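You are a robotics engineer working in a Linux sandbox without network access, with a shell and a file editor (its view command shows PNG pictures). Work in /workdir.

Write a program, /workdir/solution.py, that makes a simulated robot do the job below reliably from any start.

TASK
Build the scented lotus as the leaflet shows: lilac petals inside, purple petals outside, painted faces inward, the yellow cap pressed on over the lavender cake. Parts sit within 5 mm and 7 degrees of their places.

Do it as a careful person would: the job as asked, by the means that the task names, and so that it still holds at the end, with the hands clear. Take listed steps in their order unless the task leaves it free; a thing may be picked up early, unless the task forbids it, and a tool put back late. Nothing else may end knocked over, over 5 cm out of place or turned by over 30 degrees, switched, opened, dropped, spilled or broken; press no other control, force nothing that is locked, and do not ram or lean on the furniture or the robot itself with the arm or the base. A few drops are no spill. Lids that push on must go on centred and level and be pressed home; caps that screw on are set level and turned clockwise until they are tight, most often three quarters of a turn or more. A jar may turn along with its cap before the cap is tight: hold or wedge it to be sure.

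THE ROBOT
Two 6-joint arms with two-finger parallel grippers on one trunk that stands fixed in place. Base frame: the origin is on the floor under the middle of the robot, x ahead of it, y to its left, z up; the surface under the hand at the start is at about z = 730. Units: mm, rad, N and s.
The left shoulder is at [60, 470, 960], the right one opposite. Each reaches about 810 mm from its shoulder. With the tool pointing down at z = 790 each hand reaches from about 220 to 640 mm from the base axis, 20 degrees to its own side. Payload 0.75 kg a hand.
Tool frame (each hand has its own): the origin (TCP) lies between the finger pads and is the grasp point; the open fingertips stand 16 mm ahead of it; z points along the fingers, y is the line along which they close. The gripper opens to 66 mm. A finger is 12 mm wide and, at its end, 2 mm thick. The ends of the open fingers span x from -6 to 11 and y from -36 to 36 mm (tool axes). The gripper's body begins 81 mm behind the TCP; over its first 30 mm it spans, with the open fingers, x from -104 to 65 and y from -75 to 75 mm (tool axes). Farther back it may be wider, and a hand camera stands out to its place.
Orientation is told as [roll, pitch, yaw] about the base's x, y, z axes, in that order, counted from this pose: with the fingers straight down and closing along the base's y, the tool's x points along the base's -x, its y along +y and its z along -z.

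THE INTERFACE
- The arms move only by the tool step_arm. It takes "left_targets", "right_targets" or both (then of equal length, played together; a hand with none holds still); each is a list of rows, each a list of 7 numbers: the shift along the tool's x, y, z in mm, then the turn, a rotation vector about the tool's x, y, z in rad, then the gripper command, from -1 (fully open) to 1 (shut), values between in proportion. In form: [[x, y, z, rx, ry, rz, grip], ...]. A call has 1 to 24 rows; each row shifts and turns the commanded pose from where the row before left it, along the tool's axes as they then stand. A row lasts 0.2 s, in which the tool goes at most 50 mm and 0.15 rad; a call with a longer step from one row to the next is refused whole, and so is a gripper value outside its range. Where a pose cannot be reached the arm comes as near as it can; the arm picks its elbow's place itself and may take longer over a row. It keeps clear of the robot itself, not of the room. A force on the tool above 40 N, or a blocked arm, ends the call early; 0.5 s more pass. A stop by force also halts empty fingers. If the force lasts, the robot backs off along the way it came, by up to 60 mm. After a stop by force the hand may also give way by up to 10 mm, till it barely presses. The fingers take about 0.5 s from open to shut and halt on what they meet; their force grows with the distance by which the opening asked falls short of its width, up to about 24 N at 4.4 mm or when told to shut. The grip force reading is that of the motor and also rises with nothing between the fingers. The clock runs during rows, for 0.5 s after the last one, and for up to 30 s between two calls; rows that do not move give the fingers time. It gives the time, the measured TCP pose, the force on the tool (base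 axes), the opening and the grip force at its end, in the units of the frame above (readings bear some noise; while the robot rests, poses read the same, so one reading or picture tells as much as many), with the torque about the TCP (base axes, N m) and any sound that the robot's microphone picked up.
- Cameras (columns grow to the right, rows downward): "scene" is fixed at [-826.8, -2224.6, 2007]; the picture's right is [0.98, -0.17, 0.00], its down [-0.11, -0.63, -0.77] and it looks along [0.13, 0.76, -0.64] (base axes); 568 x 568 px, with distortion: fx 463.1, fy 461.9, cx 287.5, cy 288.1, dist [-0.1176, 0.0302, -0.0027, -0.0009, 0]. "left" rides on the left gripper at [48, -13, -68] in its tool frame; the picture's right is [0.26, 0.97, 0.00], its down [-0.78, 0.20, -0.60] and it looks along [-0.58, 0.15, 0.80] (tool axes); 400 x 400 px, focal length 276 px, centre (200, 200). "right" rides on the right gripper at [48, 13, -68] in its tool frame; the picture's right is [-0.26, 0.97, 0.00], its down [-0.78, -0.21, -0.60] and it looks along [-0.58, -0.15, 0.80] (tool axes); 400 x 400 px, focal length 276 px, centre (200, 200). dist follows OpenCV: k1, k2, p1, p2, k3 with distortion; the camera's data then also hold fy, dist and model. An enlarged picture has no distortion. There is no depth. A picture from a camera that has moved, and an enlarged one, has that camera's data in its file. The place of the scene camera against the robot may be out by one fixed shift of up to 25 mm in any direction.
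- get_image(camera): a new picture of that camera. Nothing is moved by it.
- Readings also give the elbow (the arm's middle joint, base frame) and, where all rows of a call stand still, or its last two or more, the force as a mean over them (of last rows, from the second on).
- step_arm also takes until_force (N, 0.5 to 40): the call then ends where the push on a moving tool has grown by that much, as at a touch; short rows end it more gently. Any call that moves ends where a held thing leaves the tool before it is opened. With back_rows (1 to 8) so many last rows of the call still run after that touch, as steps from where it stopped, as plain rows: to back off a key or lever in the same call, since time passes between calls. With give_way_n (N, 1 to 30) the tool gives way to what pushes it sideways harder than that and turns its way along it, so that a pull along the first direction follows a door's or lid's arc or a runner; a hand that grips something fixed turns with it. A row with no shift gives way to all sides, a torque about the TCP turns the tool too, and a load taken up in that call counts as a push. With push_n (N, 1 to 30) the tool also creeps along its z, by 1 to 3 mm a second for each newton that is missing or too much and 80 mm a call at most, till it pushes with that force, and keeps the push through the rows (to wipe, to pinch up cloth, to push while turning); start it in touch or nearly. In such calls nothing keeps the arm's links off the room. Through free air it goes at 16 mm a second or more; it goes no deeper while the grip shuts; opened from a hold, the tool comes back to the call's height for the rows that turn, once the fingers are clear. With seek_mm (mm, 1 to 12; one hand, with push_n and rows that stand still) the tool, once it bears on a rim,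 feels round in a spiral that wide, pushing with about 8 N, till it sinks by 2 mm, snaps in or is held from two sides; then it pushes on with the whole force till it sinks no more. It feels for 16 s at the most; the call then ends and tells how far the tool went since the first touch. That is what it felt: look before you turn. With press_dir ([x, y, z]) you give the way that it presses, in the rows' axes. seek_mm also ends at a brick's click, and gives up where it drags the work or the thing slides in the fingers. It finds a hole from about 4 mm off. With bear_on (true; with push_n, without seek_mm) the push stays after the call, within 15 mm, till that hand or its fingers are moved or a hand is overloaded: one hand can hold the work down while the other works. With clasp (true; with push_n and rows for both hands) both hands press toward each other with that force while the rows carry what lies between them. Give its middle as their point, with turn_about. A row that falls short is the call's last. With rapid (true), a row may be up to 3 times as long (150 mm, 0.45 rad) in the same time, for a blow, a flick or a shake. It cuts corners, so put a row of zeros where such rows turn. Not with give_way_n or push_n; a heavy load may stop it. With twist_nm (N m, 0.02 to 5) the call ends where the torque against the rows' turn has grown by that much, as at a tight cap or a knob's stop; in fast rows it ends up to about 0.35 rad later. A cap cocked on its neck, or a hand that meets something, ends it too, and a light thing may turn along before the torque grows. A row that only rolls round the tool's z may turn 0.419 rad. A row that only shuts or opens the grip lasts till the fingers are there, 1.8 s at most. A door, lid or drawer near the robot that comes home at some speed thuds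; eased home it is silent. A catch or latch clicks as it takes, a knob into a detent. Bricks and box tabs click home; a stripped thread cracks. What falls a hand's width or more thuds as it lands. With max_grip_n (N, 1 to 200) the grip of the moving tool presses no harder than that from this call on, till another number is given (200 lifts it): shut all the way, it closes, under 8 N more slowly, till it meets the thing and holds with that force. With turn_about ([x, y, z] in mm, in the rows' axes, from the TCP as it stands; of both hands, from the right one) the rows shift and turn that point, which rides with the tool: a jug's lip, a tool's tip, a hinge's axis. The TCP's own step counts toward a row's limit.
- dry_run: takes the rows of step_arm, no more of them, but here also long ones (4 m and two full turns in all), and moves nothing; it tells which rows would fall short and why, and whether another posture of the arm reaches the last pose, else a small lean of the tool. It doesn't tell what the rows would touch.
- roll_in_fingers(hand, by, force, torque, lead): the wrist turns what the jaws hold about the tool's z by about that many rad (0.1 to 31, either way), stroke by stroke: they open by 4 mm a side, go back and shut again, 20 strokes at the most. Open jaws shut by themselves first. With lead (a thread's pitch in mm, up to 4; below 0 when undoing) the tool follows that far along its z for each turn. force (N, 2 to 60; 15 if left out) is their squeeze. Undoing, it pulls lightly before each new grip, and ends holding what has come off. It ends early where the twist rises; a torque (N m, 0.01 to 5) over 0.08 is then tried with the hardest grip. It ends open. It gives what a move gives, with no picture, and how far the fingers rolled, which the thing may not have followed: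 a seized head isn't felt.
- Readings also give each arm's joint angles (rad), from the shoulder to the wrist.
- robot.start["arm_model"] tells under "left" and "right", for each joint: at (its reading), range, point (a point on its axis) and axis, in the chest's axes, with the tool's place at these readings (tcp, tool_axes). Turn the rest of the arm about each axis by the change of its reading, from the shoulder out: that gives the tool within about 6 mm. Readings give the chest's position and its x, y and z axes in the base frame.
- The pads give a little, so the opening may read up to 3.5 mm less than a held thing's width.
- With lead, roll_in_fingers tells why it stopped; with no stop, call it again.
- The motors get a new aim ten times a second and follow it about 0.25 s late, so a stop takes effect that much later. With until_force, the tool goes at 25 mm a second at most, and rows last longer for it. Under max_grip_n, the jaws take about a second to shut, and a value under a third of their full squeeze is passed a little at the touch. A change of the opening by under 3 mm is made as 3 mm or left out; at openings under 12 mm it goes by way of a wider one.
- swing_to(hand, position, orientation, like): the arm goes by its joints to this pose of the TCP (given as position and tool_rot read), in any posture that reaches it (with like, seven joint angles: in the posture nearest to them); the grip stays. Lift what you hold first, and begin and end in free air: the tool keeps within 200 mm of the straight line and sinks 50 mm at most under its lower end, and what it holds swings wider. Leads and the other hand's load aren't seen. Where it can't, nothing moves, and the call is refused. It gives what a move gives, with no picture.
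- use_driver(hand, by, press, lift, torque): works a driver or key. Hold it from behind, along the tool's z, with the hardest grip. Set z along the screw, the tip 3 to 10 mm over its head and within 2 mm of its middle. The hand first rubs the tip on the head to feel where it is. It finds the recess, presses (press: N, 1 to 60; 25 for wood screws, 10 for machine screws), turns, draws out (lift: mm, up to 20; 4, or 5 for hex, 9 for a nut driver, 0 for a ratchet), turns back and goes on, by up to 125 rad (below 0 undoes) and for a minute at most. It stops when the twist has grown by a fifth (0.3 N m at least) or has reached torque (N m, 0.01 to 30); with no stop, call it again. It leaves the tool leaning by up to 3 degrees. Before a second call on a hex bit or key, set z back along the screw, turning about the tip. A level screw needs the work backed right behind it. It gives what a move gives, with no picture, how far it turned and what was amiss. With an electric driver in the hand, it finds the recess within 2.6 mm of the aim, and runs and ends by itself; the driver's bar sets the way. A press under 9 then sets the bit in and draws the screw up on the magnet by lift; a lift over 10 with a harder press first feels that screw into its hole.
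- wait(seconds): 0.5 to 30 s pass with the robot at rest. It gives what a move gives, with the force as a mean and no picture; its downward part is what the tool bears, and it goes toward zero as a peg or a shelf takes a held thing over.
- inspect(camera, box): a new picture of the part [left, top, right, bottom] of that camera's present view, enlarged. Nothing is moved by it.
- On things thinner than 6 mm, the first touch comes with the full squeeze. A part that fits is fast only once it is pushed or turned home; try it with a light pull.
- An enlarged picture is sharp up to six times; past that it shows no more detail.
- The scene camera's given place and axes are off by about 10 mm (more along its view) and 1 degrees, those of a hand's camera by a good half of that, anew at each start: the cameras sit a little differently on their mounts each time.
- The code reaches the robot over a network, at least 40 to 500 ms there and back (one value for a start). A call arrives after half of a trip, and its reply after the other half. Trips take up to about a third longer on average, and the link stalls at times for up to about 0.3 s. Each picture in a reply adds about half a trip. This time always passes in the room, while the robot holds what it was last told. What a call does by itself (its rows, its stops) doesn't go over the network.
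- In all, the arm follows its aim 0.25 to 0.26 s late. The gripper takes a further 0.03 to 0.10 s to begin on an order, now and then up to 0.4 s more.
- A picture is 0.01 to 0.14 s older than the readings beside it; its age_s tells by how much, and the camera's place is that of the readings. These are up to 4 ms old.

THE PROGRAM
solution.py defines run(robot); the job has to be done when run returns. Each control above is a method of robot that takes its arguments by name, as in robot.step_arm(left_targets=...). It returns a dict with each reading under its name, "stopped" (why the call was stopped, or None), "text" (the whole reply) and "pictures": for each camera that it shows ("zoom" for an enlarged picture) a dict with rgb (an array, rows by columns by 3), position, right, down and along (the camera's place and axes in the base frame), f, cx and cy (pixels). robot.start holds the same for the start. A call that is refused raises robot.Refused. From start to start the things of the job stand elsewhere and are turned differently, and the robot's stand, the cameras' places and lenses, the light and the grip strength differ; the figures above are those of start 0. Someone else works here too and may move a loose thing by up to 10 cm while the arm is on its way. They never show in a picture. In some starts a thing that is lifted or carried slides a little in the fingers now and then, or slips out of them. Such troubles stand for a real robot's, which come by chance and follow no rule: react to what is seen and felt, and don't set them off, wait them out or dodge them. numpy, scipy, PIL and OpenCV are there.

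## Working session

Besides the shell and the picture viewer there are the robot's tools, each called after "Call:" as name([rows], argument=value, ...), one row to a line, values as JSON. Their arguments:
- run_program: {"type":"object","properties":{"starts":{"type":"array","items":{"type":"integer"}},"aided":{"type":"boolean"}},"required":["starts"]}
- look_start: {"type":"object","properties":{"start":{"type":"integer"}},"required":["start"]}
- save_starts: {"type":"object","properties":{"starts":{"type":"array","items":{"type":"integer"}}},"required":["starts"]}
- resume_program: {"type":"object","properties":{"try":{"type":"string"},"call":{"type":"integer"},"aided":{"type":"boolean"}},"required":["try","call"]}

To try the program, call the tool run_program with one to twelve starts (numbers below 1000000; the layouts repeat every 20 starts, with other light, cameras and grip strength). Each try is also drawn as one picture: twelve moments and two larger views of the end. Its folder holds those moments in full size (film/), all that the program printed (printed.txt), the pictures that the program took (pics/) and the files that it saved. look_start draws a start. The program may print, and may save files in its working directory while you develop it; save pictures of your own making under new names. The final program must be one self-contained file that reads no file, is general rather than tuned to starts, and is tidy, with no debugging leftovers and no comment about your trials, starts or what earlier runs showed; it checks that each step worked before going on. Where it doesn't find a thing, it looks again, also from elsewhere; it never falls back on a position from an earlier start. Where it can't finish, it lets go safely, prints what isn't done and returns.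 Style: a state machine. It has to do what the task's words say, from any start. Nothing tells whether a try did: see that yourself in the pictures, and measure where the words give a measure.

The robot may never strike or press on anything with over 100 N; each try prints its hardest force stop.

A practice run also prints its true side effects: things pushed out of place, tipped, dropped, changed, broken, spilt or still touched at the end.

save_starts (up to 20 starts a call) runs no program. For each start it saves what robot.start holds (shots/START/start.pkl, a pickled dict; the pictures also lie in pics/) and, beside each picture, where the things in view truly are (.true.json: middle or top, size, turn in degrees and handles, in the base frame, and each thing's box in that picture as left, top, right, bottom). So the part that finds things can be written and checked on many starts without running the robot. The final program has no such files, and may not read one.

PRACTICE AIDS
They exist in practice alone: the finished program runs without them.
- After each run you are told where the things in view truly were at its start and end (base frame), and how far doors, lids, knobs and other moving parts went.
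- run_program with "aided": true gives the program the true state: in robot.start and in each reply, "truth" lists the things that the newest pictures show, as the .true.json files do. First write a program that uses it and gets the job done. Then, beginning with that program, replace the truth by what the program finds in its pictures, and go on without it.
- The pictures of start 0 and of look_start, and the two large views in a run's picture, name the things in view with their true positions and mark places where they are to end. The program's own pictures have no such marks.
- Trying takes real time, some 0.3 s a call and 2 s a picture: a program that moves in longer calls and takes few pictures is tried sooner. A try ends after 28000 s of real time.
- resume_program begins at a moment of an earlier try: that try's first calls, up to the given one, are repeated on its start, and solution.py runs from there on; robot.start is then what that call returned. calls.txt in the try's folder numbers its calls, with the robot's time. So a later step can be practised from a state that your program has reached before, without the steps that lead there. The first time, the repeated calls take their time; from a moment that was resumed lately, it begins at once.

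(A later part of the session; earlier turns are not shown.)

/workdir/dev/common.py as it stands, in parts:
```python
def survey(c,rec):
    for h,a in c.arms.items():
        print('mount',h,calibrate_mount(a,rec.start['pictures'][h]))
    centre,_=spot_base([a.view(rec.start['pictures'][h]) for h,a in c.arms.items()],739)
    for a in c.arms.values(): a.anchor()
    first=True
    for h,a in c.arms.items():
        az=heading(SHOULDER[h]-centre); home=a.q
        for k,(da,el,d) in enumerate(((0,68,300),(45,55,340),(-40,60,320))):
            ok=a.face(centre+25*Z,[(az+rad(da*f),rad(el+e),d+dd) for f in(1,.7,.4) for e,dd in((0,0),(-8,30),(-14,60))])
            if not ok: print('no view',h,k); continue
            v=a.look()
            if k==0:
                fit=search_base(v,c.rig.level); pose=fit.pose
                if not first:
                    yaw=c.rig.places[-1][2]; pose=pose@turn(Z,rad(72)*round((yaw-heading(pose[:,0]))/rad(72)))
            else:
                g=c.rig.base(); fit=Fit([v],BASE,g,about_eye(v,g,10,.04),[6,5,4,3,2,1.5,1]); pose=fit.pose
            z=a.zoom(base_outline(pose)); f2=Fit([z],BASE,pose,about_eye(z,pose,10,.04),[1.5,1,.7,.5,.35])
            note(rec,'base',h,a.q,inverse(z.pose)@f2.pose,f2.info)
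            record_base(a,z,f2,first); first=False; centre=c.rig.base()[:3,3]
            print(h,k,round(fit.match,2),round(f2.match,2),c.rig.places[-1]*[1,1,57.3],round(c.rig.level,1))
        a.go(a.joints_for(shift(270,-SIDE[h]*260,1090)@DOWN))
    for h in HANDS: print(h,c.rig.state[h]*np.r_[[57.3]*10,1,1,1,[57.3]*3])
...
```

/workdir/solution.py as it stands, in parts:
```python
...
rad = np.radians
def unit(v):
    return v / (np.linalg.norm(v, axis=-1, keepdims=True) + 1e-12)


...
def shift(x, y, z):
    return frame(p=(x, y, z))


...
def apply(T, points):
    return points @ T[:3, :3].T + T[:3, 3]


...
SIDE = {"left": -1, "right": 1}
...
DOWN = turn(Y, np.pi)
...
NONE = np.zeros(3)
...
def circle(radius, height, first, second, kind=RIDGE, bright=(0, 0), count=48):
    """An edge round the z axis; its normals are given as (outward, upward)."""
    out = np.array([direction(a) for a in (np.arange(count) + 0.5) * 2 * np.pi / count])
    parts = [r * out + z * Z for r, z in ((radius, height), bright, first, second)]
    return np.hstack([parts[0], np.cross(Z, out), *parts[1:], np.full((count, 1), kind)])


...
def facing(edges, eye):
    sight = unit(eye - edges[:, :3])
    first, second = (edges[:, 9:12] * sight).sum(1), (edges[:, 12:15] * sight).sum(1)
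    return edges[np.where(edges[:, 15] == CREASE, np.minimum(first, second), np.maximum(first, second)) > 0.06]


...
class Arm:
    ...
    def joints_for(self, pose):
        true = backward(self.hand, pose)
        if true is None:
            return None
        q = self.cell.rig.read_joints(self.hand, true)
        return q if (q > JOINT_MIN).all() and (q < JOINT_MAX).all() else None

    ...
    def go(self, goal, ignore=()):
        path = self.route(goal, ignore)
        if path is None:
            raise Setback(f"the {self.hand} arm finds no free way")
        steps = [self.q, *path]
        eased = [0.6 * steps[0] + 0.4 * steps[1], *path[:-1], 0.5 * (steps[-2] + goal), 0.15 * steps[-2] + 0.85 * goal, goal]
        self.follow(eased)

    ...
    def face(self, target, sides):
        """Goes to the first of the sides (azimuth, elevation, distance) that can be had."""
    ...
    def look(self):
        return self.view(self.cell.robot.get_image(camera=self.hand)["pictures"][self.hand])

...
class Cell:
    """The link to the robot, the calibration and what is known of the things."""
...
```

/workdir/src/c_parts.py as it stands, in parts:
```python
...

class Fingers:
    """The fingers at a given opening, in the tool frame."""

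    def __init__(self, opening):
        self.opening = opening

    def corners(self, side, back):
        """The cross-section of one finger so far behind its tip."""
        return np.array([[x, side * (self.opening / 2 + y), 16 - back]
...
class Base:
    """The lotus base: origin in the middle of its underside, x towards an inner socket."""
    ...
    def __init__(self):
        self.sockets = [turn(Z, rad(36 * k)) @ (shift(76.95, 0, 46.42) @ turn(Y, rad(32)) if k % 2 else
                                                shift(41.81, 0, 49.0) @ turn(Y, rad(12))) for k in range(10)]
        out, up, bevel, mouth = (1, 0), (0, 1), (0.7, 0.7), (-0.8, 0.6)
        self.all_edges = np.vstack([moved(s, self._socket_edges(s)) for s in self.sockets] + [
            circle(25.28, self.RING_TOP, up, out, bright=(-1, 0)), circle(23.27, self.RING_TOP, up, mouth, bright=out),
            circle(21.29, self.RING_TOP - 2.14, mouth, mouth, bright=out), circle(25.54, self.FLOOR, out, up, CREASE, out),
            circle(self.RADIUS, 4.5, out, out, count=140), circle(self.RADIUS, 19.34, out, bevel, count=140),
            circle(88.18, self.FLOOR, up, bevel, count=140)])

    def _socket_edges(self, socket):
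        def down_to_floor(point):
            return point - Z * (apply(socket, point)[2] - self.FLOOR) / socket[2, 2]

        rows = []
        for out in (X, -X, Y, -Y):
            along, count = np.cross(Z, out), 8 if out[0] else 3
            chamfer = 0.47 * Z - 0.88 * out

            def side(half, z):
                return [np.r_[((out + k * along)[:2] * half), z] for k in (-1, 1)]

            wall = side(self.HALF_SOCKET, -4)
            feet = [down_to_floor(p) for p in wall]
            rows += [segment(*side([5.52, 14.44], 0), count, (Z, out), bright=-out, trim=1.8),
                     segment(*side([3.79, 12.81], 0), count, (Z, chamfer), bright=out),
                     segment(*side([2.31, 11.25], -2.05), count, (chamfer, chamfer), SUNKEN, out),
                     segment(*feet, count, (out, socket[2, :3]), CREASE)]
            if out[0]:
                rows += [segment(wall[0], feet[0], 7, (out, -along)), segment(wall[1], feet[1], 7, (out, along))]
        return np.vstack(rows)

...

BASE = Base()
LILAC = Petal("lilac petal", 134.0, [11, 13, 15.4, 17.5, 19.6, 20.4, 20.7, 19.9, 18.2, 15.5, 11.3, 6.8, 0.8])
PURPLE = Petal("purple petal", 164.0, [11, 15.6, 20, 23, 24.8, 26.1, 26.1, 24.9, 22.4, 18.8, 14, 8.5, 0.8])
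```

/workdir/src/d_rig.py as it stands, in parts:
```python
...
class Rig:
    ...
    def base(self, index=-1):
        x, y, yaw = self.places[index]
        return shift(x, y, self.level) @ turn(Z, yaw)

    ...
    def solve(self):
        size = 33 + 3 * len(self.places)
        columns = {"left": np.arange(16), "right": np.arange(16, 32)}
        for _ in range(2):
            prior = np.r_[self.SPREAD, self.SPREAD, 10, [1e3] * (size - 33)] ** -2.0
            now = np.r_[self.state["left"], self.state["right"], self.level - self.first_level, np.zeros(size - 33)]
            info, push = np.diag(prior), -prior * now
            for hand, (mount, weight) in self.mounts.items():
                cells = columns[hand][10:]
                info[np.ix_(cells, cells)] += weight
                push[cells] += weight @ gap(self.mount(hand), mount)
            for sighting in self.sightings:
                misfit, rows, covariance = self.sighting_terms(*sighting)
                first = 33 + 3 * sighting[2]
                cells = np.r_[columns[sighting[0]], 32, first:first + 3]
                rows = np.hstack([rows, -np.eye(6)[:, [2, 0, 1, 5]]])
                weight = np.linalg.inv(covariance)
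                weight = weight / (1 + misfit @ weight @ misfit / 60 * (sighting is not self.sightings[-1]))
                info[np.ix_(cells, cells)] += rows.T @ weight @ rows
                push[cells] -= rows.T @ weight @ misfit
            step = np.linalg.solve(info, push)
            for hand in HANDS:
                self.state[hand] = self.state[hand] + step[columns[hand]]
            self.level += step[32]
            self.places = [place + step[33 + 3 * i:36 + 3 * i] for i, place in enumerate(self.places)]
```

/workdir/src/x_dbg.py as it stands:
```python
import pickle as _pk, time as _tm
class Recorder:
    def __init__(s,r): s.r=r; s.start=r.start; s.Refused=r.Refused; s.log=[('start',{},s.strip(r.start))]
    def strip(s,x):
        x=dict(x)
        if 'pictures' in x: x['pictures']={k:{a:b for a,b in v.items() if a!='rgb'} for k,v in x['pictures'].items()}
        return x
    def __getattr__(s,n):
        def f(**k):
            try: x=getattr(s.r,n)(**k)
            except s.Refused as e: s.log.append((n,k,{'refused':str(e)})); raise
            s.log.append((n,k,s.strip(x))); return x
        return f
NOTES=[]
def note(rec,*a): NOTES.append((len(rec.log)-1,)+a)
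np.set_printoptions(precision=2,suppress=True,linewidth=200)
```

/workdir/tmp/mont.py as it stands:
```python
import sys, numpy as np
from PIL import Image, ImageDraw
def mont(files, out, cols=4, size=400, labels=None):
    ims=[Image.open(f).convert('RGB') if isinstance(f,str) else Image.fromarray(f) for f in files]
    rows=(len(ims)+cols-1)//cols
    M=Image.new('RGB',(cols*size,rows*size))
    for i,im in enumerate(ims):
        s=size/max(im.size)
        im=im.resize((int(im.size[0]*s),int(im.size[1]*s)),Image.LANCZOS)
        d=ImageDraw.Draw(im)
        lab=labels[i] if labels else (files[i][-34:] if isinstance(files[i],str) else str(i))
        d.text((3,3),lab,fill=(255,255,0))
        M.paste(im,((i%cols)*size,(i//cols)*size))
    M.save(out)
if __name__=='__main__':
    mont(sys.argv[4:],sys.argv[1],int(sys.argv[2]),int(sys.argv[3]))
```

View /workdir/tmp/m.png

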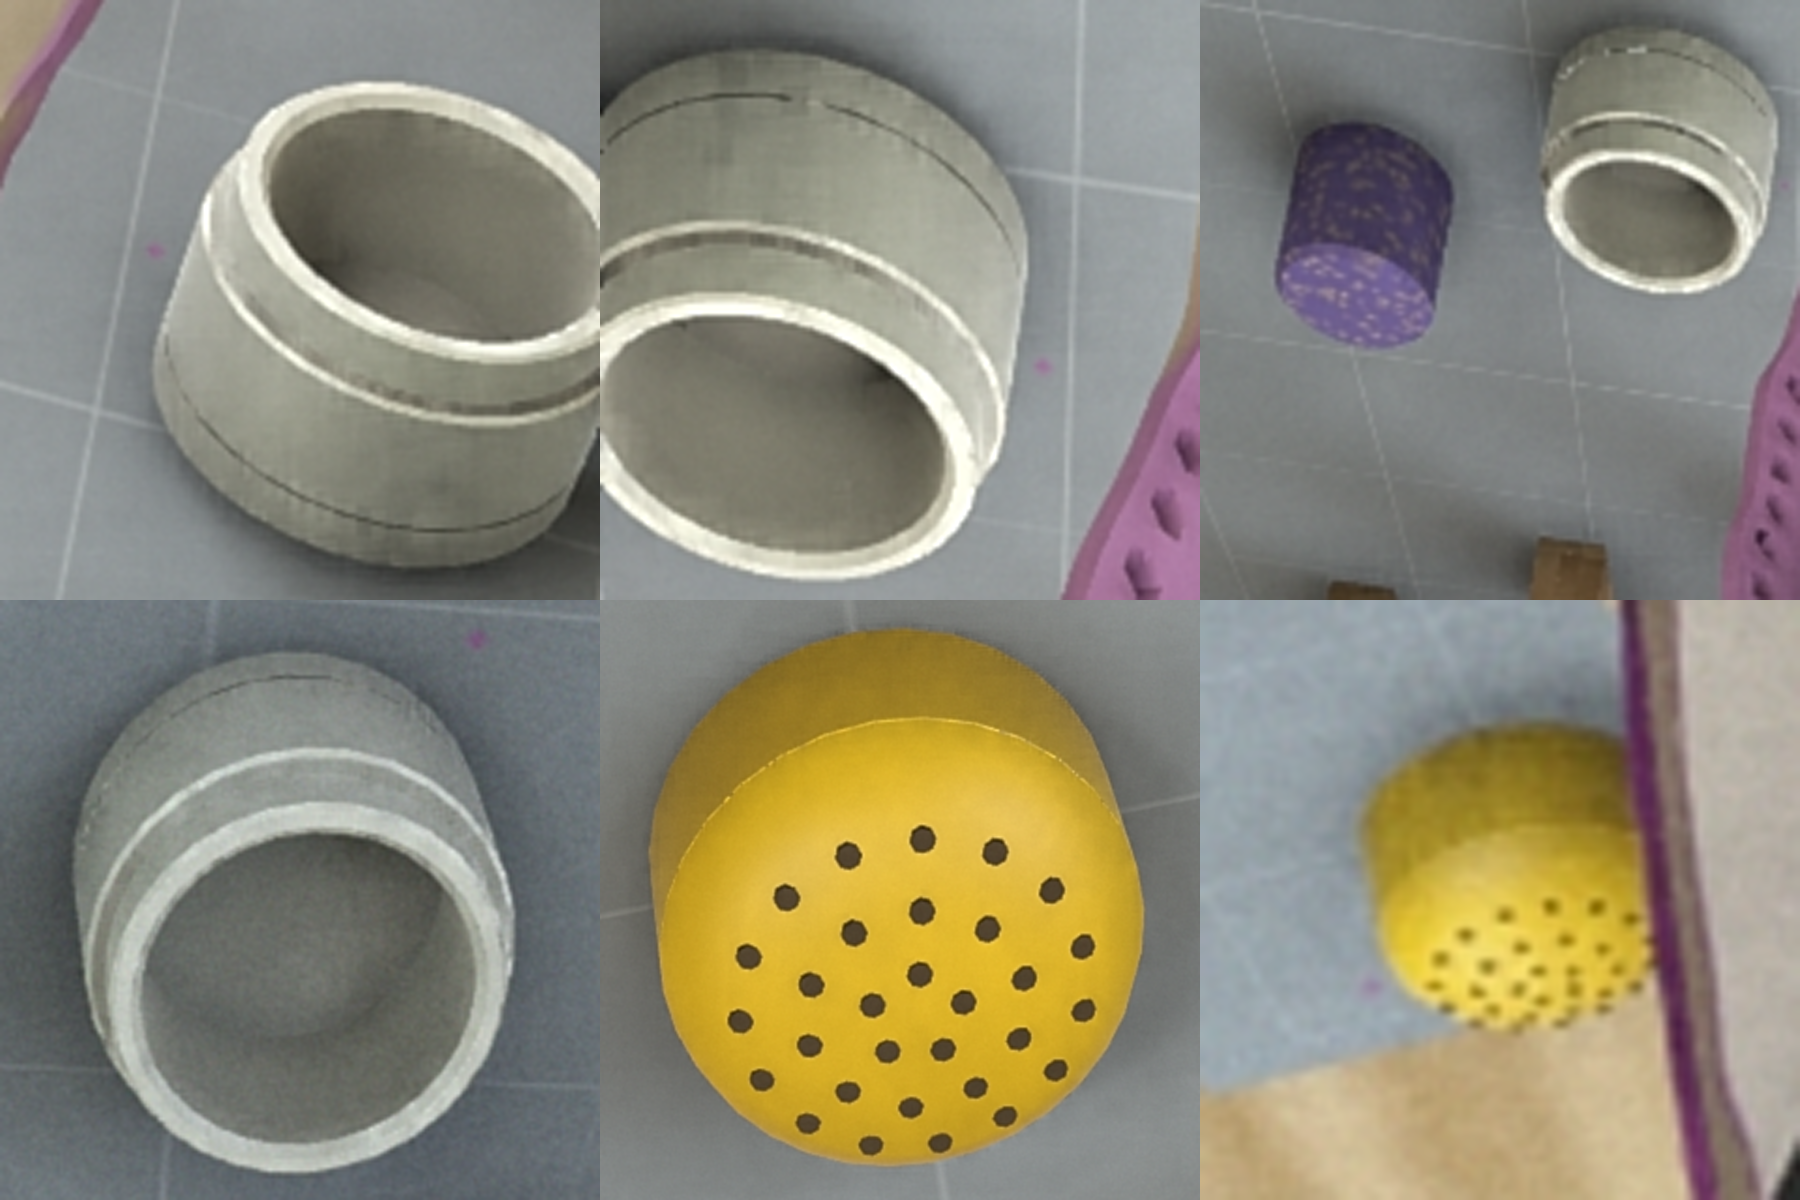

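```bash
cd /workdir; python3 - <<'E'
s=open('src/c_parts.py').read()
s=s.replace('''BASE = Base()
''','''class Round:
    """An upright round part: origin in the middle of its underside. The wall is given as (radius, height)."""

    def __init__(self, name, wall, rims):
        self.name, self.rims = name, np.vstack(rims)
        wall = np.array(wall, float)
        self.radius, self.length = wall.max(0)
        normals = unit(np.gradient(wall, axis=0))[:, ::-1] * [1, -1]
        out = circle(1, 0, NONE[:2], NONE[:2], count=48)[:, :3]
        self.skin = np.concatenate([m[:, :1, None] * out + m[:, 1:, None] * Z for m in (wall, normals)], 2)
        self.points = self.skin[np.linspace(0, len(wall) - 1, 3).astype(int), ::4, :3].reshape(-1, 3)

    def hides(self, points, eye, margin=0.0):
        way = eye - points
        limits = np.clip((np.array([-margin, self.length + margin]) - points[:, 2:]) / (way[:, 2:] + 1e-9), 0, 1)
        probes = points + np.linspace(limits[:, :1], limits[:, 1:], 12) * way
        return (np.hypot(probes[..., 0], probes[..., 1]) < self.radius + margin).any(0) & (np.ptp(limits, axis=1) > 0)

    def edges(self, eye):
        front = (self.skin[..., 3:] * (eye - self.skin[..., :3])).sum(2, keepdims=True)
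        field = np.concatenate([self.skin, front], 2)
        contour = []
        for a, b in ((field, np.roll(field, 1, 1)), (field[1:], field[:-1])):
            crossing = a[..., 6] * b[..., 6] < 0
            a, b = a[crossing], b[crossing]
            contour.append(a + (b - a) * a[:, 6:] / (a[:, 6:] - b[:, 6:]))
        contour = np.vstack(contour)
        tangents = unit(np.cross(contour[:, 3:6], eye - contour[:, :3]))
        return np.vstack([facing(self.rims, eye), np.c_[contour[:, :3], tangents, np.zeros((len(contour), 10))]])


def straight_wall(radius, top):
    return [(radius, z) for z in np.arange(1, top, 1.5)] + [(radius, top)]


BASE = Base()
CUP = Round("scent cup", straight_wall(21, 17) + [(19.6, 26)], [
    circle(16.5, 26, UP, UP, bright=OUT, count=60), circle(19.4, 25.8, UP, OUT, bright=IN, count=60), circle(21, 0, OUT, OUT)])
CAKE = Round("lavender cake", straight_wall(15, 30), [circle(15, 30, UP, OUT, count=60), circle(15, 0, OUT, OUT, count=60)])
CAP = Round("yellow cap", straight_wall(23.5, 20) + [(23.5 * np.cos(a), 21 + 9 * np.sin(a)) for a in np.linspace(0, 1.4, 12)],
            [circle(23.5, 0, OUT, OUT, count=80), circle(23.5, 21, OUT, OUT, bright=UP, count=60)])
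''')
s=s.replace('''class Fingers:''','''OUT, IN, UP = (1, 0), (-1, 0), (0, 1)


class Fingers:''')
s=s.replace("out, up, bevel, mouth = (1, 0), (0, 1), (0.7, 0.7), (-0.8, 0.6)","bevel, mouth = (0.7, 0.7), (-0.8, 0.6)")
a=s.index("circle(25.28"); b=s.index("    def _socket_edges")
s=s[:a]+s[a:b].replace("up,","UP,").replace("out,","OUT,").replace("out)","OUT)").replace("(-1, 0)","IN").replace("up)","UP)")+s[b:]
s=s.replace('''            circle(88.18, self.FLOOR, UP, bevel, count=140)])
''','''            circle(88.18, self.FLOOR, UP, bevel, count=140)])
        block = np.array([[x, y, z] for x in (-6, 6) for y in (-15, -5, 5, 15) for z in (0, -10, -20)])
        self.socket_points = [apply(s, block) for s in self.sockets]
        self.disc_points = np.vstack([circle(r, z, UP, UP, count=int(r * 0.6))[:, :3] for r, z in (
            (92, 8), (90, 22), (78, self.FLOOR), (66, self.FLOOR), (54, self.FLOOR), (24, self.RING_TOP))])
''')
open('src/c_parts.py','w').write(s)
s=open('src/d_rig.py').read()
s=s.replace("self.SPREAD, self.SPREAD, 10,","self.SPREAD, self.SPREAD, 2.0,")
open('src/d_rig.py','w').write(s)
E
cat > dev/e7.py <<'E'
def run(robot):
    rec=Recorder(robot); c=Cell(rec)
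    try:
        survey(c,rec); C=c.rig.base()[:3,3]
        for h,a in c.arms.items():
            s=-SIDE[h]
            for tgt,az,el,d in ((C+[-30,s*270,30],200,72,430),(C+[-20,s*300,40],150,55,420),(C+[10,s*260,40],215,50,400)):
                ok=a.face(tgt,[(s*rad(az),rad(el-e),d-dd) for e in(0,6,12) for dd in(0,40,80)])
                if ok: a.look(); note(rec,'over',h)
                else: print('no overview',h,az)
            a.go(a.joints_for(shift(270,-SIDE[h]*260,1090)@DOWN))
    except Setback as e: print('SETBACK',e); import traceback; traceback.print_exc()
    finally:
        _pk.dump(rec.log,open('log.pkl','wb')); _pk.dump((NOTES,c.rig.__dict__),open('notes.pkl','wb'))
E
sed -i "s/^            print(h,k,round(fit.match/            if k==2: print(h,k,round(fit.match/; s/^    for h in HANDS: print(h,c.rig.state.*//; s/        print('mount',h,calibrate_mount(a,rec.start\['pictures'\]\[h\]))/        if not calibrate_mount(a,rec.start['pictures'][h]): print('mount fail',h)/" dev/common.py
cat src/[a-w]_*.py src/x_dbg.py dev/common.py dev/e7.py > solution.py; python3 -c "import solution"
```

```text
(no output)
```

Call:
run_program(starts=[1,14,15,17])

```text
start 1: the program ran to its end; ended at 88 s after 40 calls; force stops 0; side effects: none; picture: runs/009_start1/film.png
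truly, at the start (base frame, mm): scent cup middle [314.0, 340.0, 752.0], turned -128.0 degrees; lavender cake middle [349.0, 220.0, 754.0], turned -21.0 degrees; lilac petal middle [308.0, 255.0, 810.0], turned -90.0 degrees; lilac petal middle [368.0, 292.0, 810.0], turned -90.0 degrees; lilac petal middle [428.0, 329.0, 810.0], turned -90.0 degrees; lilac petal middle [488.0, 366.0, 810.0], turned -90.0 degrees; lilac petal middle [548.0, 403.0, 810.0], turned -90.0 degrees; purple petal middle [301.0, -195.0, 825.0], turned -90.0 degrees; purple petal middle [361.0, -232.0, 825.0], turned -90.0 degrees; purple petal middle [421.0, -269.0, 825.0], turned -90.0 degrees; purple petal middle [481.0, -306.0, 825.0], turned -90.0 degrees; purple petal middle [541.0, -343.0, 825.0], turned -90.0 degrees; flower heart cap middle [465.0, -132.0, 754.0], turned -61.0 degrees; grey craft board middle [430.0, 30.0, 744.0], turned -90.0 degrees; lotus base middle [465.0, 30.0, 764.0], turned -90.0 degrees
truly, at the end (base frame, mm): scent cup middle [314.0, 340.0, 752.0], turned -128.0 degrees; lavender cake middle [349.0, 220.0, 754.0], turned -21.0 degrees; lilac petal middle [308.0, 255.0, 810.0], turned -90.0 degrees; lilac petal middle [368.0, 292.0, 810.0], turned -90.0 degrees; lilac petal middle [428.0, 329.0, 810.0], turned -90.0 degrees; lilac petal middle [488.0, 366.0, 810.0], turned -90.0 degrees; lilac petal middle [548.0, 403.0, 810.0], turned -90.0 degrees; purple petal middle [301.0, -195.0, 825.0], turned -90.0 degrees; purple petal middle [361.0, -232.0, 825.0], turned -90.0 degrees; purple petal middle [421.0, -269.0, 825.0], turned -90.0 degrees; purple petal middle [481.0, -306.0, 825.0], turned -90.0 degrees; purple petal middle [541.0, -343.0,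 825.0], turned -90.0 degrees; flower heart cap middle [465.0, -132.0, 754.0], turned -61.0 degrees
left 2 0.75 0.73 [466.99  38.52  72.57] 741.6
right 2 0.74 0.7 [463.29  34.02  72.12] 741.3

start 14: the program ran to its end; ended at 78 s after 39 calls; force stops 0; side effects: none; picture: runs/009_start14/film.png
truly, at the start (base frame, mm): scent cup middle [525.0, 261.0, 752.0], turned 78.0 degrees; lavender cake middle [730.0, 375.0, 745.0], turned 96.0 degrees; lilac petal middle [408.0, 255.0, 810.0], turned -90.0 degrees; lilac petal middle [468.0, 292.0, 810.0], turned -90.0 degrees; lilac petal middle [528.0, 329.0, 810.0], turned -90.0 degrees; lilac petal middle [588.0, 366.0, 810.0], turned -90.0 degrees; lilac petal middle [648.0, 403.0, 810.0], turned -90.0 degrees; purple petal middle [401.0, -195.0, 825.0], turned -90.0 degrees; purple petal middle [461.0, -232.0, 825.0], turned -90.0 degrees; purple petal middle [521.0, -269.0, 825.0], turned -90.0 degrees; purple petal middle [581.0, -306.0, 825.0], turned -90.0 degrees; purple petal middle [641.0, -343.0, 825.0], turned -90.0 degrees; flower heart cap middle [589.0, -140.0, 754.0], turned -51.0 degrees; grey craft board middle [530.0, 30.0, 744.0], turned -90.0 degrees; lotus base middle [565.0, 30.0, 764.0], turned -90.0 degrees
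truly, at the end (base frame, mm): scent cup middle [525.0, 261.0, 752.0], turned 78.0 degrees; lavender cake middle [730.0, 375.0, 745.0], turned 96.0 degrees; lilac petal middle [408.0, 255.0, 810.0], turned -90.0 degrees; lilac petal middle [468.0, 292.0, 810.0], turned -90.0 degrees; lilac petal middle [528.0, 329.0, 810.0], turned -90.0 degrees; lilac petal middle [588.0, 366.0, 810.0], turned -90.0 degrees; lilac petal middle [648.0, 403.0, 810.0], turned -90.0 degrees; purple petal middle [401.0, -195.0, 825.0], turned -90.0 degrees; purple petal middle [461.0, -232.0, 825.0], turned -90.0 degrees; purple petal middle [521.0, -269.0, 825.0], turned -90.0 degrees; purple petal middle [581.0, -306.0, 825.0], turned -90.0 degrees; purple petal middle [641.0, -343.0, 825.0], turned -90.0 degrees; flower heart cap middle [589.0, -140.0, 754.0], turned -51.0 degrees
left 2 0.73 0.7 [565.67  37.79   0.65] 739.1
right 2 0.75 0.72 [561.38  33.04   0.15] 739.7

start 15: the program ran to its end; ended at 83 s after 40 calls; force stops 0; side effects: none; picture: runs/009_start15/film.png
truly, at the start (base frame, mm): scent cup middle [581.0, 316.0, 752.0], turned -86.0 degrees; lavender cake middle [504.0, 431.0, 754.0], turned -22.0 degrees; lilac petal middle [308.0, 255.0, 810.0], turned -90.0 degrees; lilac petal middle [368.0, 292.0, 810.0], turned -90.0 degrees; lilac petal middle [428.0, 329.0, 810.0], turned -90.0 degrees; lilac petal middle [488.0, 366.0, 810.0], turned -90.0 degrees; lilac petal middle [548.0, 403.0, 810.0], turned -90.0 degrees; purple petal middle [301.0, -195.0, 825.0], turned -90.0 degrees; purple petal middle [361.0, -232.0, 825.0], turned -90.0 degrees; purple petal middle [421.0, -269.0, 825.0], turned -90.0 degrees; purple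 petal middle [481.0, -306.0, 825.0], turned -90.0 degrees; purple petal middle [541.0, -343.0, 825.0], turned -90.0 degrees; flower heart cap middle [477.0, -169.0, 754.0], turned -175.0 degrees; lotus base middle [465.0, 30.0, 764.0], turned -90.0 degrees; grey craft board middle [430.0, 30.0, 744.0], turned -90.0 degrees; scented lotus leaflet middle [726.0, 2.0, 863.0], turned -90.0 degrees
truly, at the end (base frame, mm): scent cup middle [581.0, 316.0, 752.0], turned -86.0 degrees; lavender cake middle [504.0, 431.0, 754.0], turned -22.0 degrees; lilac petal middle [308.0, 255.0, 810.0], turned -90.0 degrees; lilac petal middle [368.0, 292.0, 810.0], turned -90.0 degrees; lilac petal middle [428.0, 329.0, 810.0], turned -90.0 degrees; lilac petal middle [488.0, 366.0, 810.0], turned -90.0 degrees; lilac petal middle [548.0, 403.0, 810.0], turned -90.0 degrees; purple petal middle [301.0, -195.0, 825.0], turned -90.0 degrees; purple petal middle [361.0, -232.0, 825.0], turned -90.0 degrees; purple petal middle [421.0, -269.0, 825.0], turned -90.0 degrees; purple petal middle [481.0, -306.0, 825.0], turned -90.0 degrees; purple petal middle [541.0, -343.0, 825.0], turned -90.0 degrees; flower heart cap middle [477.0, -169.0, 754.0], turned -175.0 degrees
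left 2 0.74 0.71 [451.38  20.14  -1.03] 741.2
right 2 0.71 0.67 [459.54  28.23   0.01] 741.6

start 17: the program ran to its end; ended at 85 s after 42 calls; force stops 0; side effects: none; picture: runs/009_start17/film.png
truly, at the start (base frame, mm): lavender cake middle [588.0, 440.0, 754.0], turned -130.0 degrees; lilac petal middle [358.0, 355.0, 810.0], turned -90.0 degrees; lilac petal middle [418.0, 392.0, 810.0], turned -90.0 degrees; lilac petal middle [478.0, 429.0, 810.0], turned -90.0 degrees; lilac petal middle [538.0, 466.0, 810.0], turned -90.0 degrees; lilac petal middle [598.0, 503.0, 810.0], turned -90.0 degrees; purple petal middle [351.0, -95.0, 825.0], turned -90.0 degrees; purple petal middle [411.0, -132.0, 825.0], turned -90.0 degrees; purple petal middle [471.0, -169.0, 825.0], turned -90.0 degrees; purple petal middle [531.0, -206.0, 825.0], turned -90.0 degrees; purple petal middle [591.0, -243.0, 825.0], turned -90.0 degrees; flower heart cap middle [313.0, -8.0, 754.0], turned -107.0 degrees; grey craft board middle [480.0, 130.0, 744.0], turned -90.0 degrees; lotus base middle [515.0, 130.0, 764.0], turned -90.0 degrees
truly, at the end (base frame, mm): scent cup middle [455.0, 505.0, 752.0], turned 65.0 degrees; lavender cake middle [588.0, 440.0, 754.0], turned -130.0 degrees; lilac petal middle [358.0, 355.0, 810.0], turned -90.0 degrees; lilac petal middle [418.0, 392.0, 810.0], turned -90.0 degrees; lilac petal middle [478.0, 429.0, 810.0], turned -90.0 degrees; lilac petal middle [538.0, 466.0, 810.0], turned -90.0 degrees; lilac petal middle [598.0, 503.0, 810.0], turned -90.0 degrees; purple petal middle [351.0, -95.0, 825.0], turned -90.0 degrees; purple petal middle [411.0, -132.0, 825.0], turned -90.0 degrees;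 purple petal middle [471.0, -169.0, 825.0], turned -90.0 degrees; purple petal middle [531.0, -206.0, 825.0], turned -90.0 degrees; purple petal middle [591.0, -243.0, 825.0], turned -90.0 degrees; flower heart cap middle [313.0, -8.0, 754.0], turned -107.0 degrees; grey craft board middle [480.0, 130.0, 744.0], turned -90.0 degrees; lotus base middle [515.0, 130.0, 764.0], turned -90.0 degrees
left 2 0.74 0.71 [494.4  119.4   -1.33] 741.7
right 2 0.73 0.7 [504.94 132.98   0.43] 741.8
```

```bash
cd /workdir && ls && wc -l src/* dev/* tmp/lib.py && cat src/a_geo.py src/b_vis.py
```

```text
dev
pics
runs
shots
solution.py
src
start0
tmp
  137 src/a_geo.py
  161 src/b_vis.py
  171 src/c_parts.py
   90 src/d_rig.py
  248 src/e_arm.py
   92 src/f_cell.py
   16 src/x_dbg.py
   49 dev/arm0.py
   43 dev/common.py
   21 dev/e2.py
   40 dev/e3.py
   24 dev/e4.py
   18 dev/e5.py
   44 dev/e6.py
   14 dev/e7.py
   50 dev/h1.py
   41 dev/kin.py
   95 dev/vis0.py
   42 tmp/lib.py
 1396 total
import cv2
import numpy as np
from scipy.spatial.transform import Rotation

# ---------------------------------------------------------------- geometry

X, Y, Z = np.eye(3)
rad = np.radians


def unit(v):
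    return v / (np.linalg.norm(v, axis=-1, keepdims=True) + 1e-12)


def wrap(angle, period=2 * np.pi):
    return (angle + period / 2) % period - period / 2


def heading(v):
    return np.arctan2(v[1], v[0])


def direction(azimuth, elevation=0.0):
    flat = np.cos(elevation)
    return np.array([flat * np.cos(azimuth), flat * np.sin(azimuth), np.sin(elevation)])


def rotation(vector):
    return cv2.Rodrigues(np.asarray(vector, float))[0]


def rotation_vector(R):
    return Rotation.from_matrix(R).as_rotvec()


def frame(R=np.eye(3), p=(0, 0, 0)):
    T = np.eye(4)
    T[:3, :3], T[:3, 3] = R, p
    return T


def shift(x, y, z):
    return frame(p=(x, y, z))


def turn(axis, angle):
    return frame(rotation(axis * angle))


def inverse(T):
    return frame(T[:3, :3].T, -T[:3, :3].T @ T[:3, 3])


def apply(T, points):
    return points @ T[:3, :3].T + T[:3, 3]


def gap(A, B):
    """Shift and turn (outer axes) that take pose A to pose B."""
    return np.r_[B[:3, 3] - A[:3, 3], rotation_vector(B[:3, :3] @ A[:3, :3].T)]


def nudge(T, step):
    return frame(rotation(step[3:]) @ T[:3, :3], T[:3, 3] + step[:3])


def lifted(T, height):
    return shift(0, 0, height) @ T


def skew(v):
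    return np.array([[0, -v[2], v[1]], [v[2], 0, -v[0]], [-v[1], v[0], 0]])


def nearest_rotation(columns):
    u, _, v = np.linalg.svd(np.array(columns, float).T)
    return u @ v


# -------------------------------------------------------------- kinematics

HANDS = ("left", "right")
SIDE = {"left": -1, "right": 1}
SHOULDER = {"left": np.array([60, 470, 960.0]), "right": np.array([60, -470, 960.0])}
UPPER_ARM, UPPER_BEND, FOREARM, HAND_LENGTH = 305.85, 0.196, 300.0, 199.7
JOINT_MIN = np.array([-2.95, -1.7, 0.36, -2.4, 0.22, -2.98])
JOINT_MAX = np.array([2.95, 1.17, 2.9, 2.4, 2.12, 2.98])
DOWN = turn(Y, np.pi)
MOUNT = {
    "left": frame(nearest_rotation([[.26, .97, 0], [-.78, .2, -.6], [-.58, .15, .8]]), [48, -13, -68]),
    "right": frame(nearest_rotation([[-.26, .97, 0], [-.78, -.21, -.6], [-.58, -.15, .8]]), [48, 13, -68]),
}


def chain(hand, q):
    """Tool pose, joint axes and a point on each axis."""
    s = SIDE[hand]
    waist = rotation(Z * s * q[0])
    fore = waist @ rotation(Y * (q[1] + q[2]))
    rolled = fore @ rotation(Z * s * q[3])
    pitched = rolled @ rotation(Y * q[4])
    elbow = SHOULDER[hand] + UPPER_ARM * direction(s * q[0], np.pi / 2 - q[1] - UPPER_BEND)
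    wrist = elbow + FOREARM * fore[:, 2]
    tool = frame(pitched @ rotation(Z * s * q[5]), wrist + HAND_LENGTH * pitched[:, 2])
    axes = np.array([s * Z, waist[:, 1], waist[:, 1], s * fore[:, 2], rolled[:, 1], s * pitched[:, 2]])
    return tool, axes, np.array([SHOULDER[hand], SHOULDER[hand], elbow, wrist, wrist, wrist])


def forward(hand, q):
    return chain(hand, q)[0]


def jacobian(hand, q, point):
    _, axes, origins = chain(hand, q)
    return np.vstack([np.cross(axes, point - origins).T, axes.T])


def backward(hand, T):
    """Joint angles for a tool pose, elbow up and wrist pitched down; None if it is too far."""
    s = SIDE[hand]
    wrist = T[:3, 3] - HAND_LENGTH * T[:3, 2] - SHOULDER[hand]
    c = (wrist @ wrist - UPPER_ARM ** 2 - FOREARM ** 2) / (2 * UPPER_ARM * FOREARM)
    if abs(c) > 1:
        return None
    bend, azimuth = np.arccos(c), heading(wrist)
    lean = np.arctan2(np.hypot(*wrist[:2]), wrist[2]) - np.arctan2(FOREARM * np.sin(bend), UPPER_ARM + FOREARM * c)
    M = (rotation(Z * azimuth) @ rotation(Y * (lean + bend))).T @ T[:3, :3]
    return np.array([s * azimuth, lean - UPPER_BEND, bend + UPPER_BEND, s * heading(M[:, 2]),
                     np.arccos(np.clip(M[2, 2], -1, 1)), s * np.arctan2(M[2, 1], -M[2, 0])])


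def hand_moment(hand, q):
    """Per joint: the lever of the hand's weight, in hand lengths."""
    tool, axes, _ = chain(hand, q)
    return axes @ np.cross(tool[:3, 2], -Z)


# ------------------------------------------------------------------ vision

class View:
    """A picture with the estimated pose of its camera and a mask of the hand's own fingers."""

    def __init__(self, picture, pose):
        self.rgb = picture["rgb"].astype(np.float32)
        self.pose = pose
        self.f = picture["f"]
        self.centre = np.array([picture["cx"], picture["cy"]]) - 0.5
        r, g, b = np.moveaxis(self.rgb, 2, 0)
        channels = np.dstack([0.3 * r + 0.5 * g + 0.2 * b, 0.7 * (g - 0.5 * (r + b)), 0.4 * (r - b)])
        self.channels = cv2.GaussianBlur(channels, (0, 0), 0.8)
        self.free = np.ones(r.shape, np.uint8)

    @property
    def eye(self):
        return self.pose[:3, 3]

    def project(self, points):
        local = (points - self.eye) @ self.pose[:3, :3]
        return local[..., :2] / np.maximum(local[..., 2:], 1.0) * self.f + self.centre

    def rays(self, pixels):
        flat = (pixels - self.centre) / self.f
        return unit(np.concatenate([flat, np.ones_like(flat[..., :1])], -1) @ self.pose[:3, :3].T)

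    def hit_level(self, pixels, height):
        rays = self.rays(pixels)
        return self.eye + rays * (height - self.eye[2]) / np.minimum(rays[..., 2:], -1e-3)

    def cover(self, corners, margin=3):
        """Marks the convex body with these corners as hiding what lies behind it."""
        hull = cv2.convexHull(np.clip(self.project(corners), -2e4, 2e4).astype(np.int32))
        cv2.fillConvexPoly(self.free, hull, 0)
        cv2.polylines(self.free, [hull], True, 0, 2 * margin)

    def shows(self, points):
        return sample(self.free.astype(np.float32), self.project(points), cv2.BORDER_CONSTANT) > 0.99


def sample(image, pixels, border=cv2.BORDER_REPLICATE):
    flat = np.clip(pixels, -1e4, 1e4).astype(np.float32).reshape(-1, 2)
    count = len(flat)
    grid = np.resize(flat, (count // 1024 + 1, 1024, 2))
    values = cv2.remap(image, grid, None, cv2.INTER_LINEAR, borderMode=border)
    return values.reshape(-1, *image.shape[2:])[:count].reshape(pixels.shape[:-1] + image.shape[2:])


# A model's edges are rows of: point, tangent, the direction of the brighter side (or zeros),
# the normals of the two faces that meet there, and the kind of edge.
RIDGE, CREASE, SUNKEN = 0, 1, 2
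NONE = np.zeros(3)


def segment(a, b, count, normals=(NONE, NONE), kind=RIDGE, bright=NONE, trim=0.8):
    length = np.linalg.norm(b - a)
    along = (b - a) / length
    points = a + np.outer(trim + (np.arange(count) + 0.5) / count * (length - 2 * trim), along)
    return np.hstack([points, np.tile(np.r_[along, bright, normals[0], normals[1], kind], (count, 1))])


def circle(radius, height, first, second, kind=RIDGE, bright=(0, 0), count=48):
    """An edge round the z axis; its normals are given as (outward, upward)."""
    out = np.array([direction(a) for a in (np.arange(count) + 0.5) * 2 * np.pi / count])
    parts = [r * out + z * Z for r, z in ((radius, height), bright, first, second)]
    return np.hstack([parts[0], np.cross(Z, out), *parts[1:], np.full((count, 1), kind)])


def moved(T, edges):
    vectors = (edges[:, :15].reshape(-1, 5, 3) @ T[:3, :3].T).reshape(-1, 15)
    vectors[:, :3] += T[:3, 3]
    return np.hstack([vectors, edges[:, 15:]])


def facing(edges, eye):
    sight = unit(eye - edges[:, :3])
    first, second = (edges[:, 9:12] * sight).sum(1), (edges[:, 12:15] * sight).sum(1)
    return edges[np.where(edges[:, 15] == CREASE, np.minimum(first, second), np.maximum(first, second)) > 0.06]


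def behind_box(points, eye, pose, low, high, skip=0.3):
    """Which points the box hides from the eye."""
    back = inverse(pose)
    start = apply(back, points)
    way = apply(back, eye) - start
    length = np.linalg.norm(way, axis=1)
    way = way / length[:, None] + 1e-9
    a, b = (low - start) / way, (high - start) / way
    enter, leave = np.minimum(a, b).max(1), np.maximum(a, b).min(1)
    return (enter < leave) & (leave > skip) & (enter < length)


def image_normals(view, edges):
    """Pixels of the edge points, their tangents and normals, and which way along the normal is brighter."""
    pixels = view.project(edges[:, :3])
    tangents = (view.project(edges[:, :3] + 0.3 * edges[:, 3:6]) - pixels) / 0.3
    normals = unit(tangents)[:, ::-1] * [-1, 1]
    side = ((view.project(edges[:, :3] + 0.3 * edges[:, 6:9]) - pixels) * normals).sum(1)
    return pixels, tangents, normals, np.sign(side.round(6))


def search_edges(view, edges, reach):
    """For each edge point the five strongest steps in the picture along its normal: offsets and strengths."""
    pixels, tangents, normals, side = image_normals(view, edges)
    stride = unit(tangents) * np.clip(0.5 * np.linalg.norm(tangents, axis=1, keepdims=True), 0.7, 3)
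    across = np.arange(-reach - 2, reach + 3)[None, :, None] * normals[:, None]
    profile = sum(sample(view.channels, (pixels + k * stride)[:, None] + across) for k in (-1.5, -0.5, 0.5, 1.5)) / 4
    slope = (profile[:, 2:] - profile[:, :-2]) / 2
    strength = np.linalg.norm(slope, axis=2) * np.where(side[:, None] * slope[..., 0] < 0, 0.4, 1)
    before, here, after = strength[:, :-2], strength[:, 1:-1], strength[:, 2:]
    peak = (here > before) & (here >= after)
    offsets = np.arange(-reach, reach + 1) + peak * 0.5 * (before - after) / np.minimum(before - 2 * here + after, -1e-6)
    best = np.argsort(-here * peak, 1)[:, :5]
    return normals, np.take_along_axis(offsets, best, 1), np.take_along_axis(here * peak, best, 1)


class Fit:
    """The pose at which a model's edges lie on those of the pictures, coarse to fine.

    'info' is the inverse covariance that the pictures give, 'match' the share of edge points found."""

    def __init__(self, views, model, guess, spread, scales, hidden=None, contrast=2.0):
        self.pose, self.info, self.match, self.count = guess, np.zeros((6, 6)), 0.0, 0
        prior = np.linalg.inv(spread) if np.ndim(spread) == 2 else np.diag(np.asarray(spread, float) ** -2)
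        for scale in scales:
            groups = [self._gather(view, model, scale, hidden) for view in views]
            groups = [g for g in groups if g]
            if not groups:
                self.match = 0.0
                return
            step, pull = np.zeros(6), prior @ gap(self.pose, guess)
            for _ in range(5):
                self.info, push, found = np.zeros((6, 6)), pull.copy(), []
                for rows, offsets, strengths, sigma in groups:
                    trust = strengths ** 2 / (strengths ** 2 + contrast ** 2)
                    votes = trust * np.exp(-0.5 * ((offsets - (rows @ step)[:, None]) / sigma) ** 2)
                    total = votes.sum(1)
                    weight = total / (total + 0.15) * np.sqrt(trust.max(1))
                    self.info += rows.T @ (rows * weight[:, None]) / (4 * sigma ** 2)
                    push += rows.T @ (weight * (votes * offsets).sum(1) / (total + 1e-12)) / (4 * sigma ** 2)
                    found.append(weight)
                step = np.linalg.solve(self.info + prior, push)
            self.pose = nudge(self.pose, step)
            self.match, self.count = np.concatenate(found).mean(), sum(map(len, found))

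    def _gather(self, view, model, scale, hidden):
        edges = moved(self.pose, model.edges(apply(inverse(self.pose), view.eye)))
        usable = view.shows(edges[:, :3]) & (np.linalg.norm(np.cross(edges[:, 3:6], unit(edges[:, :3] - view.eye)), axis=1) > 0.15)
        if hidden:
            usable &= ~hidden(edges[:, :3], view.eye)
        edges = edges[usable]
        if len(edges) < 8:
            return None
        local = apply(inverse(view.pose), edges[:, :3])
        sigma = max(scale * view.f / np.median(local[:, 2]), 0.7)
        normals, offsets, strengths = search_edges(view, edges, int(2.5 * sigma + 2))
        slide = np.c_[normals, -(normals * local[:, :2]).sum(1) / local[:, 2]] * view.f / local[:, 2:] @ view.pose[:3, :3].T
        return np.c_[slide, np.cross(edges[:, :3] - self.pose[:3, 3], slide)], offsets, strengths, sigma
```

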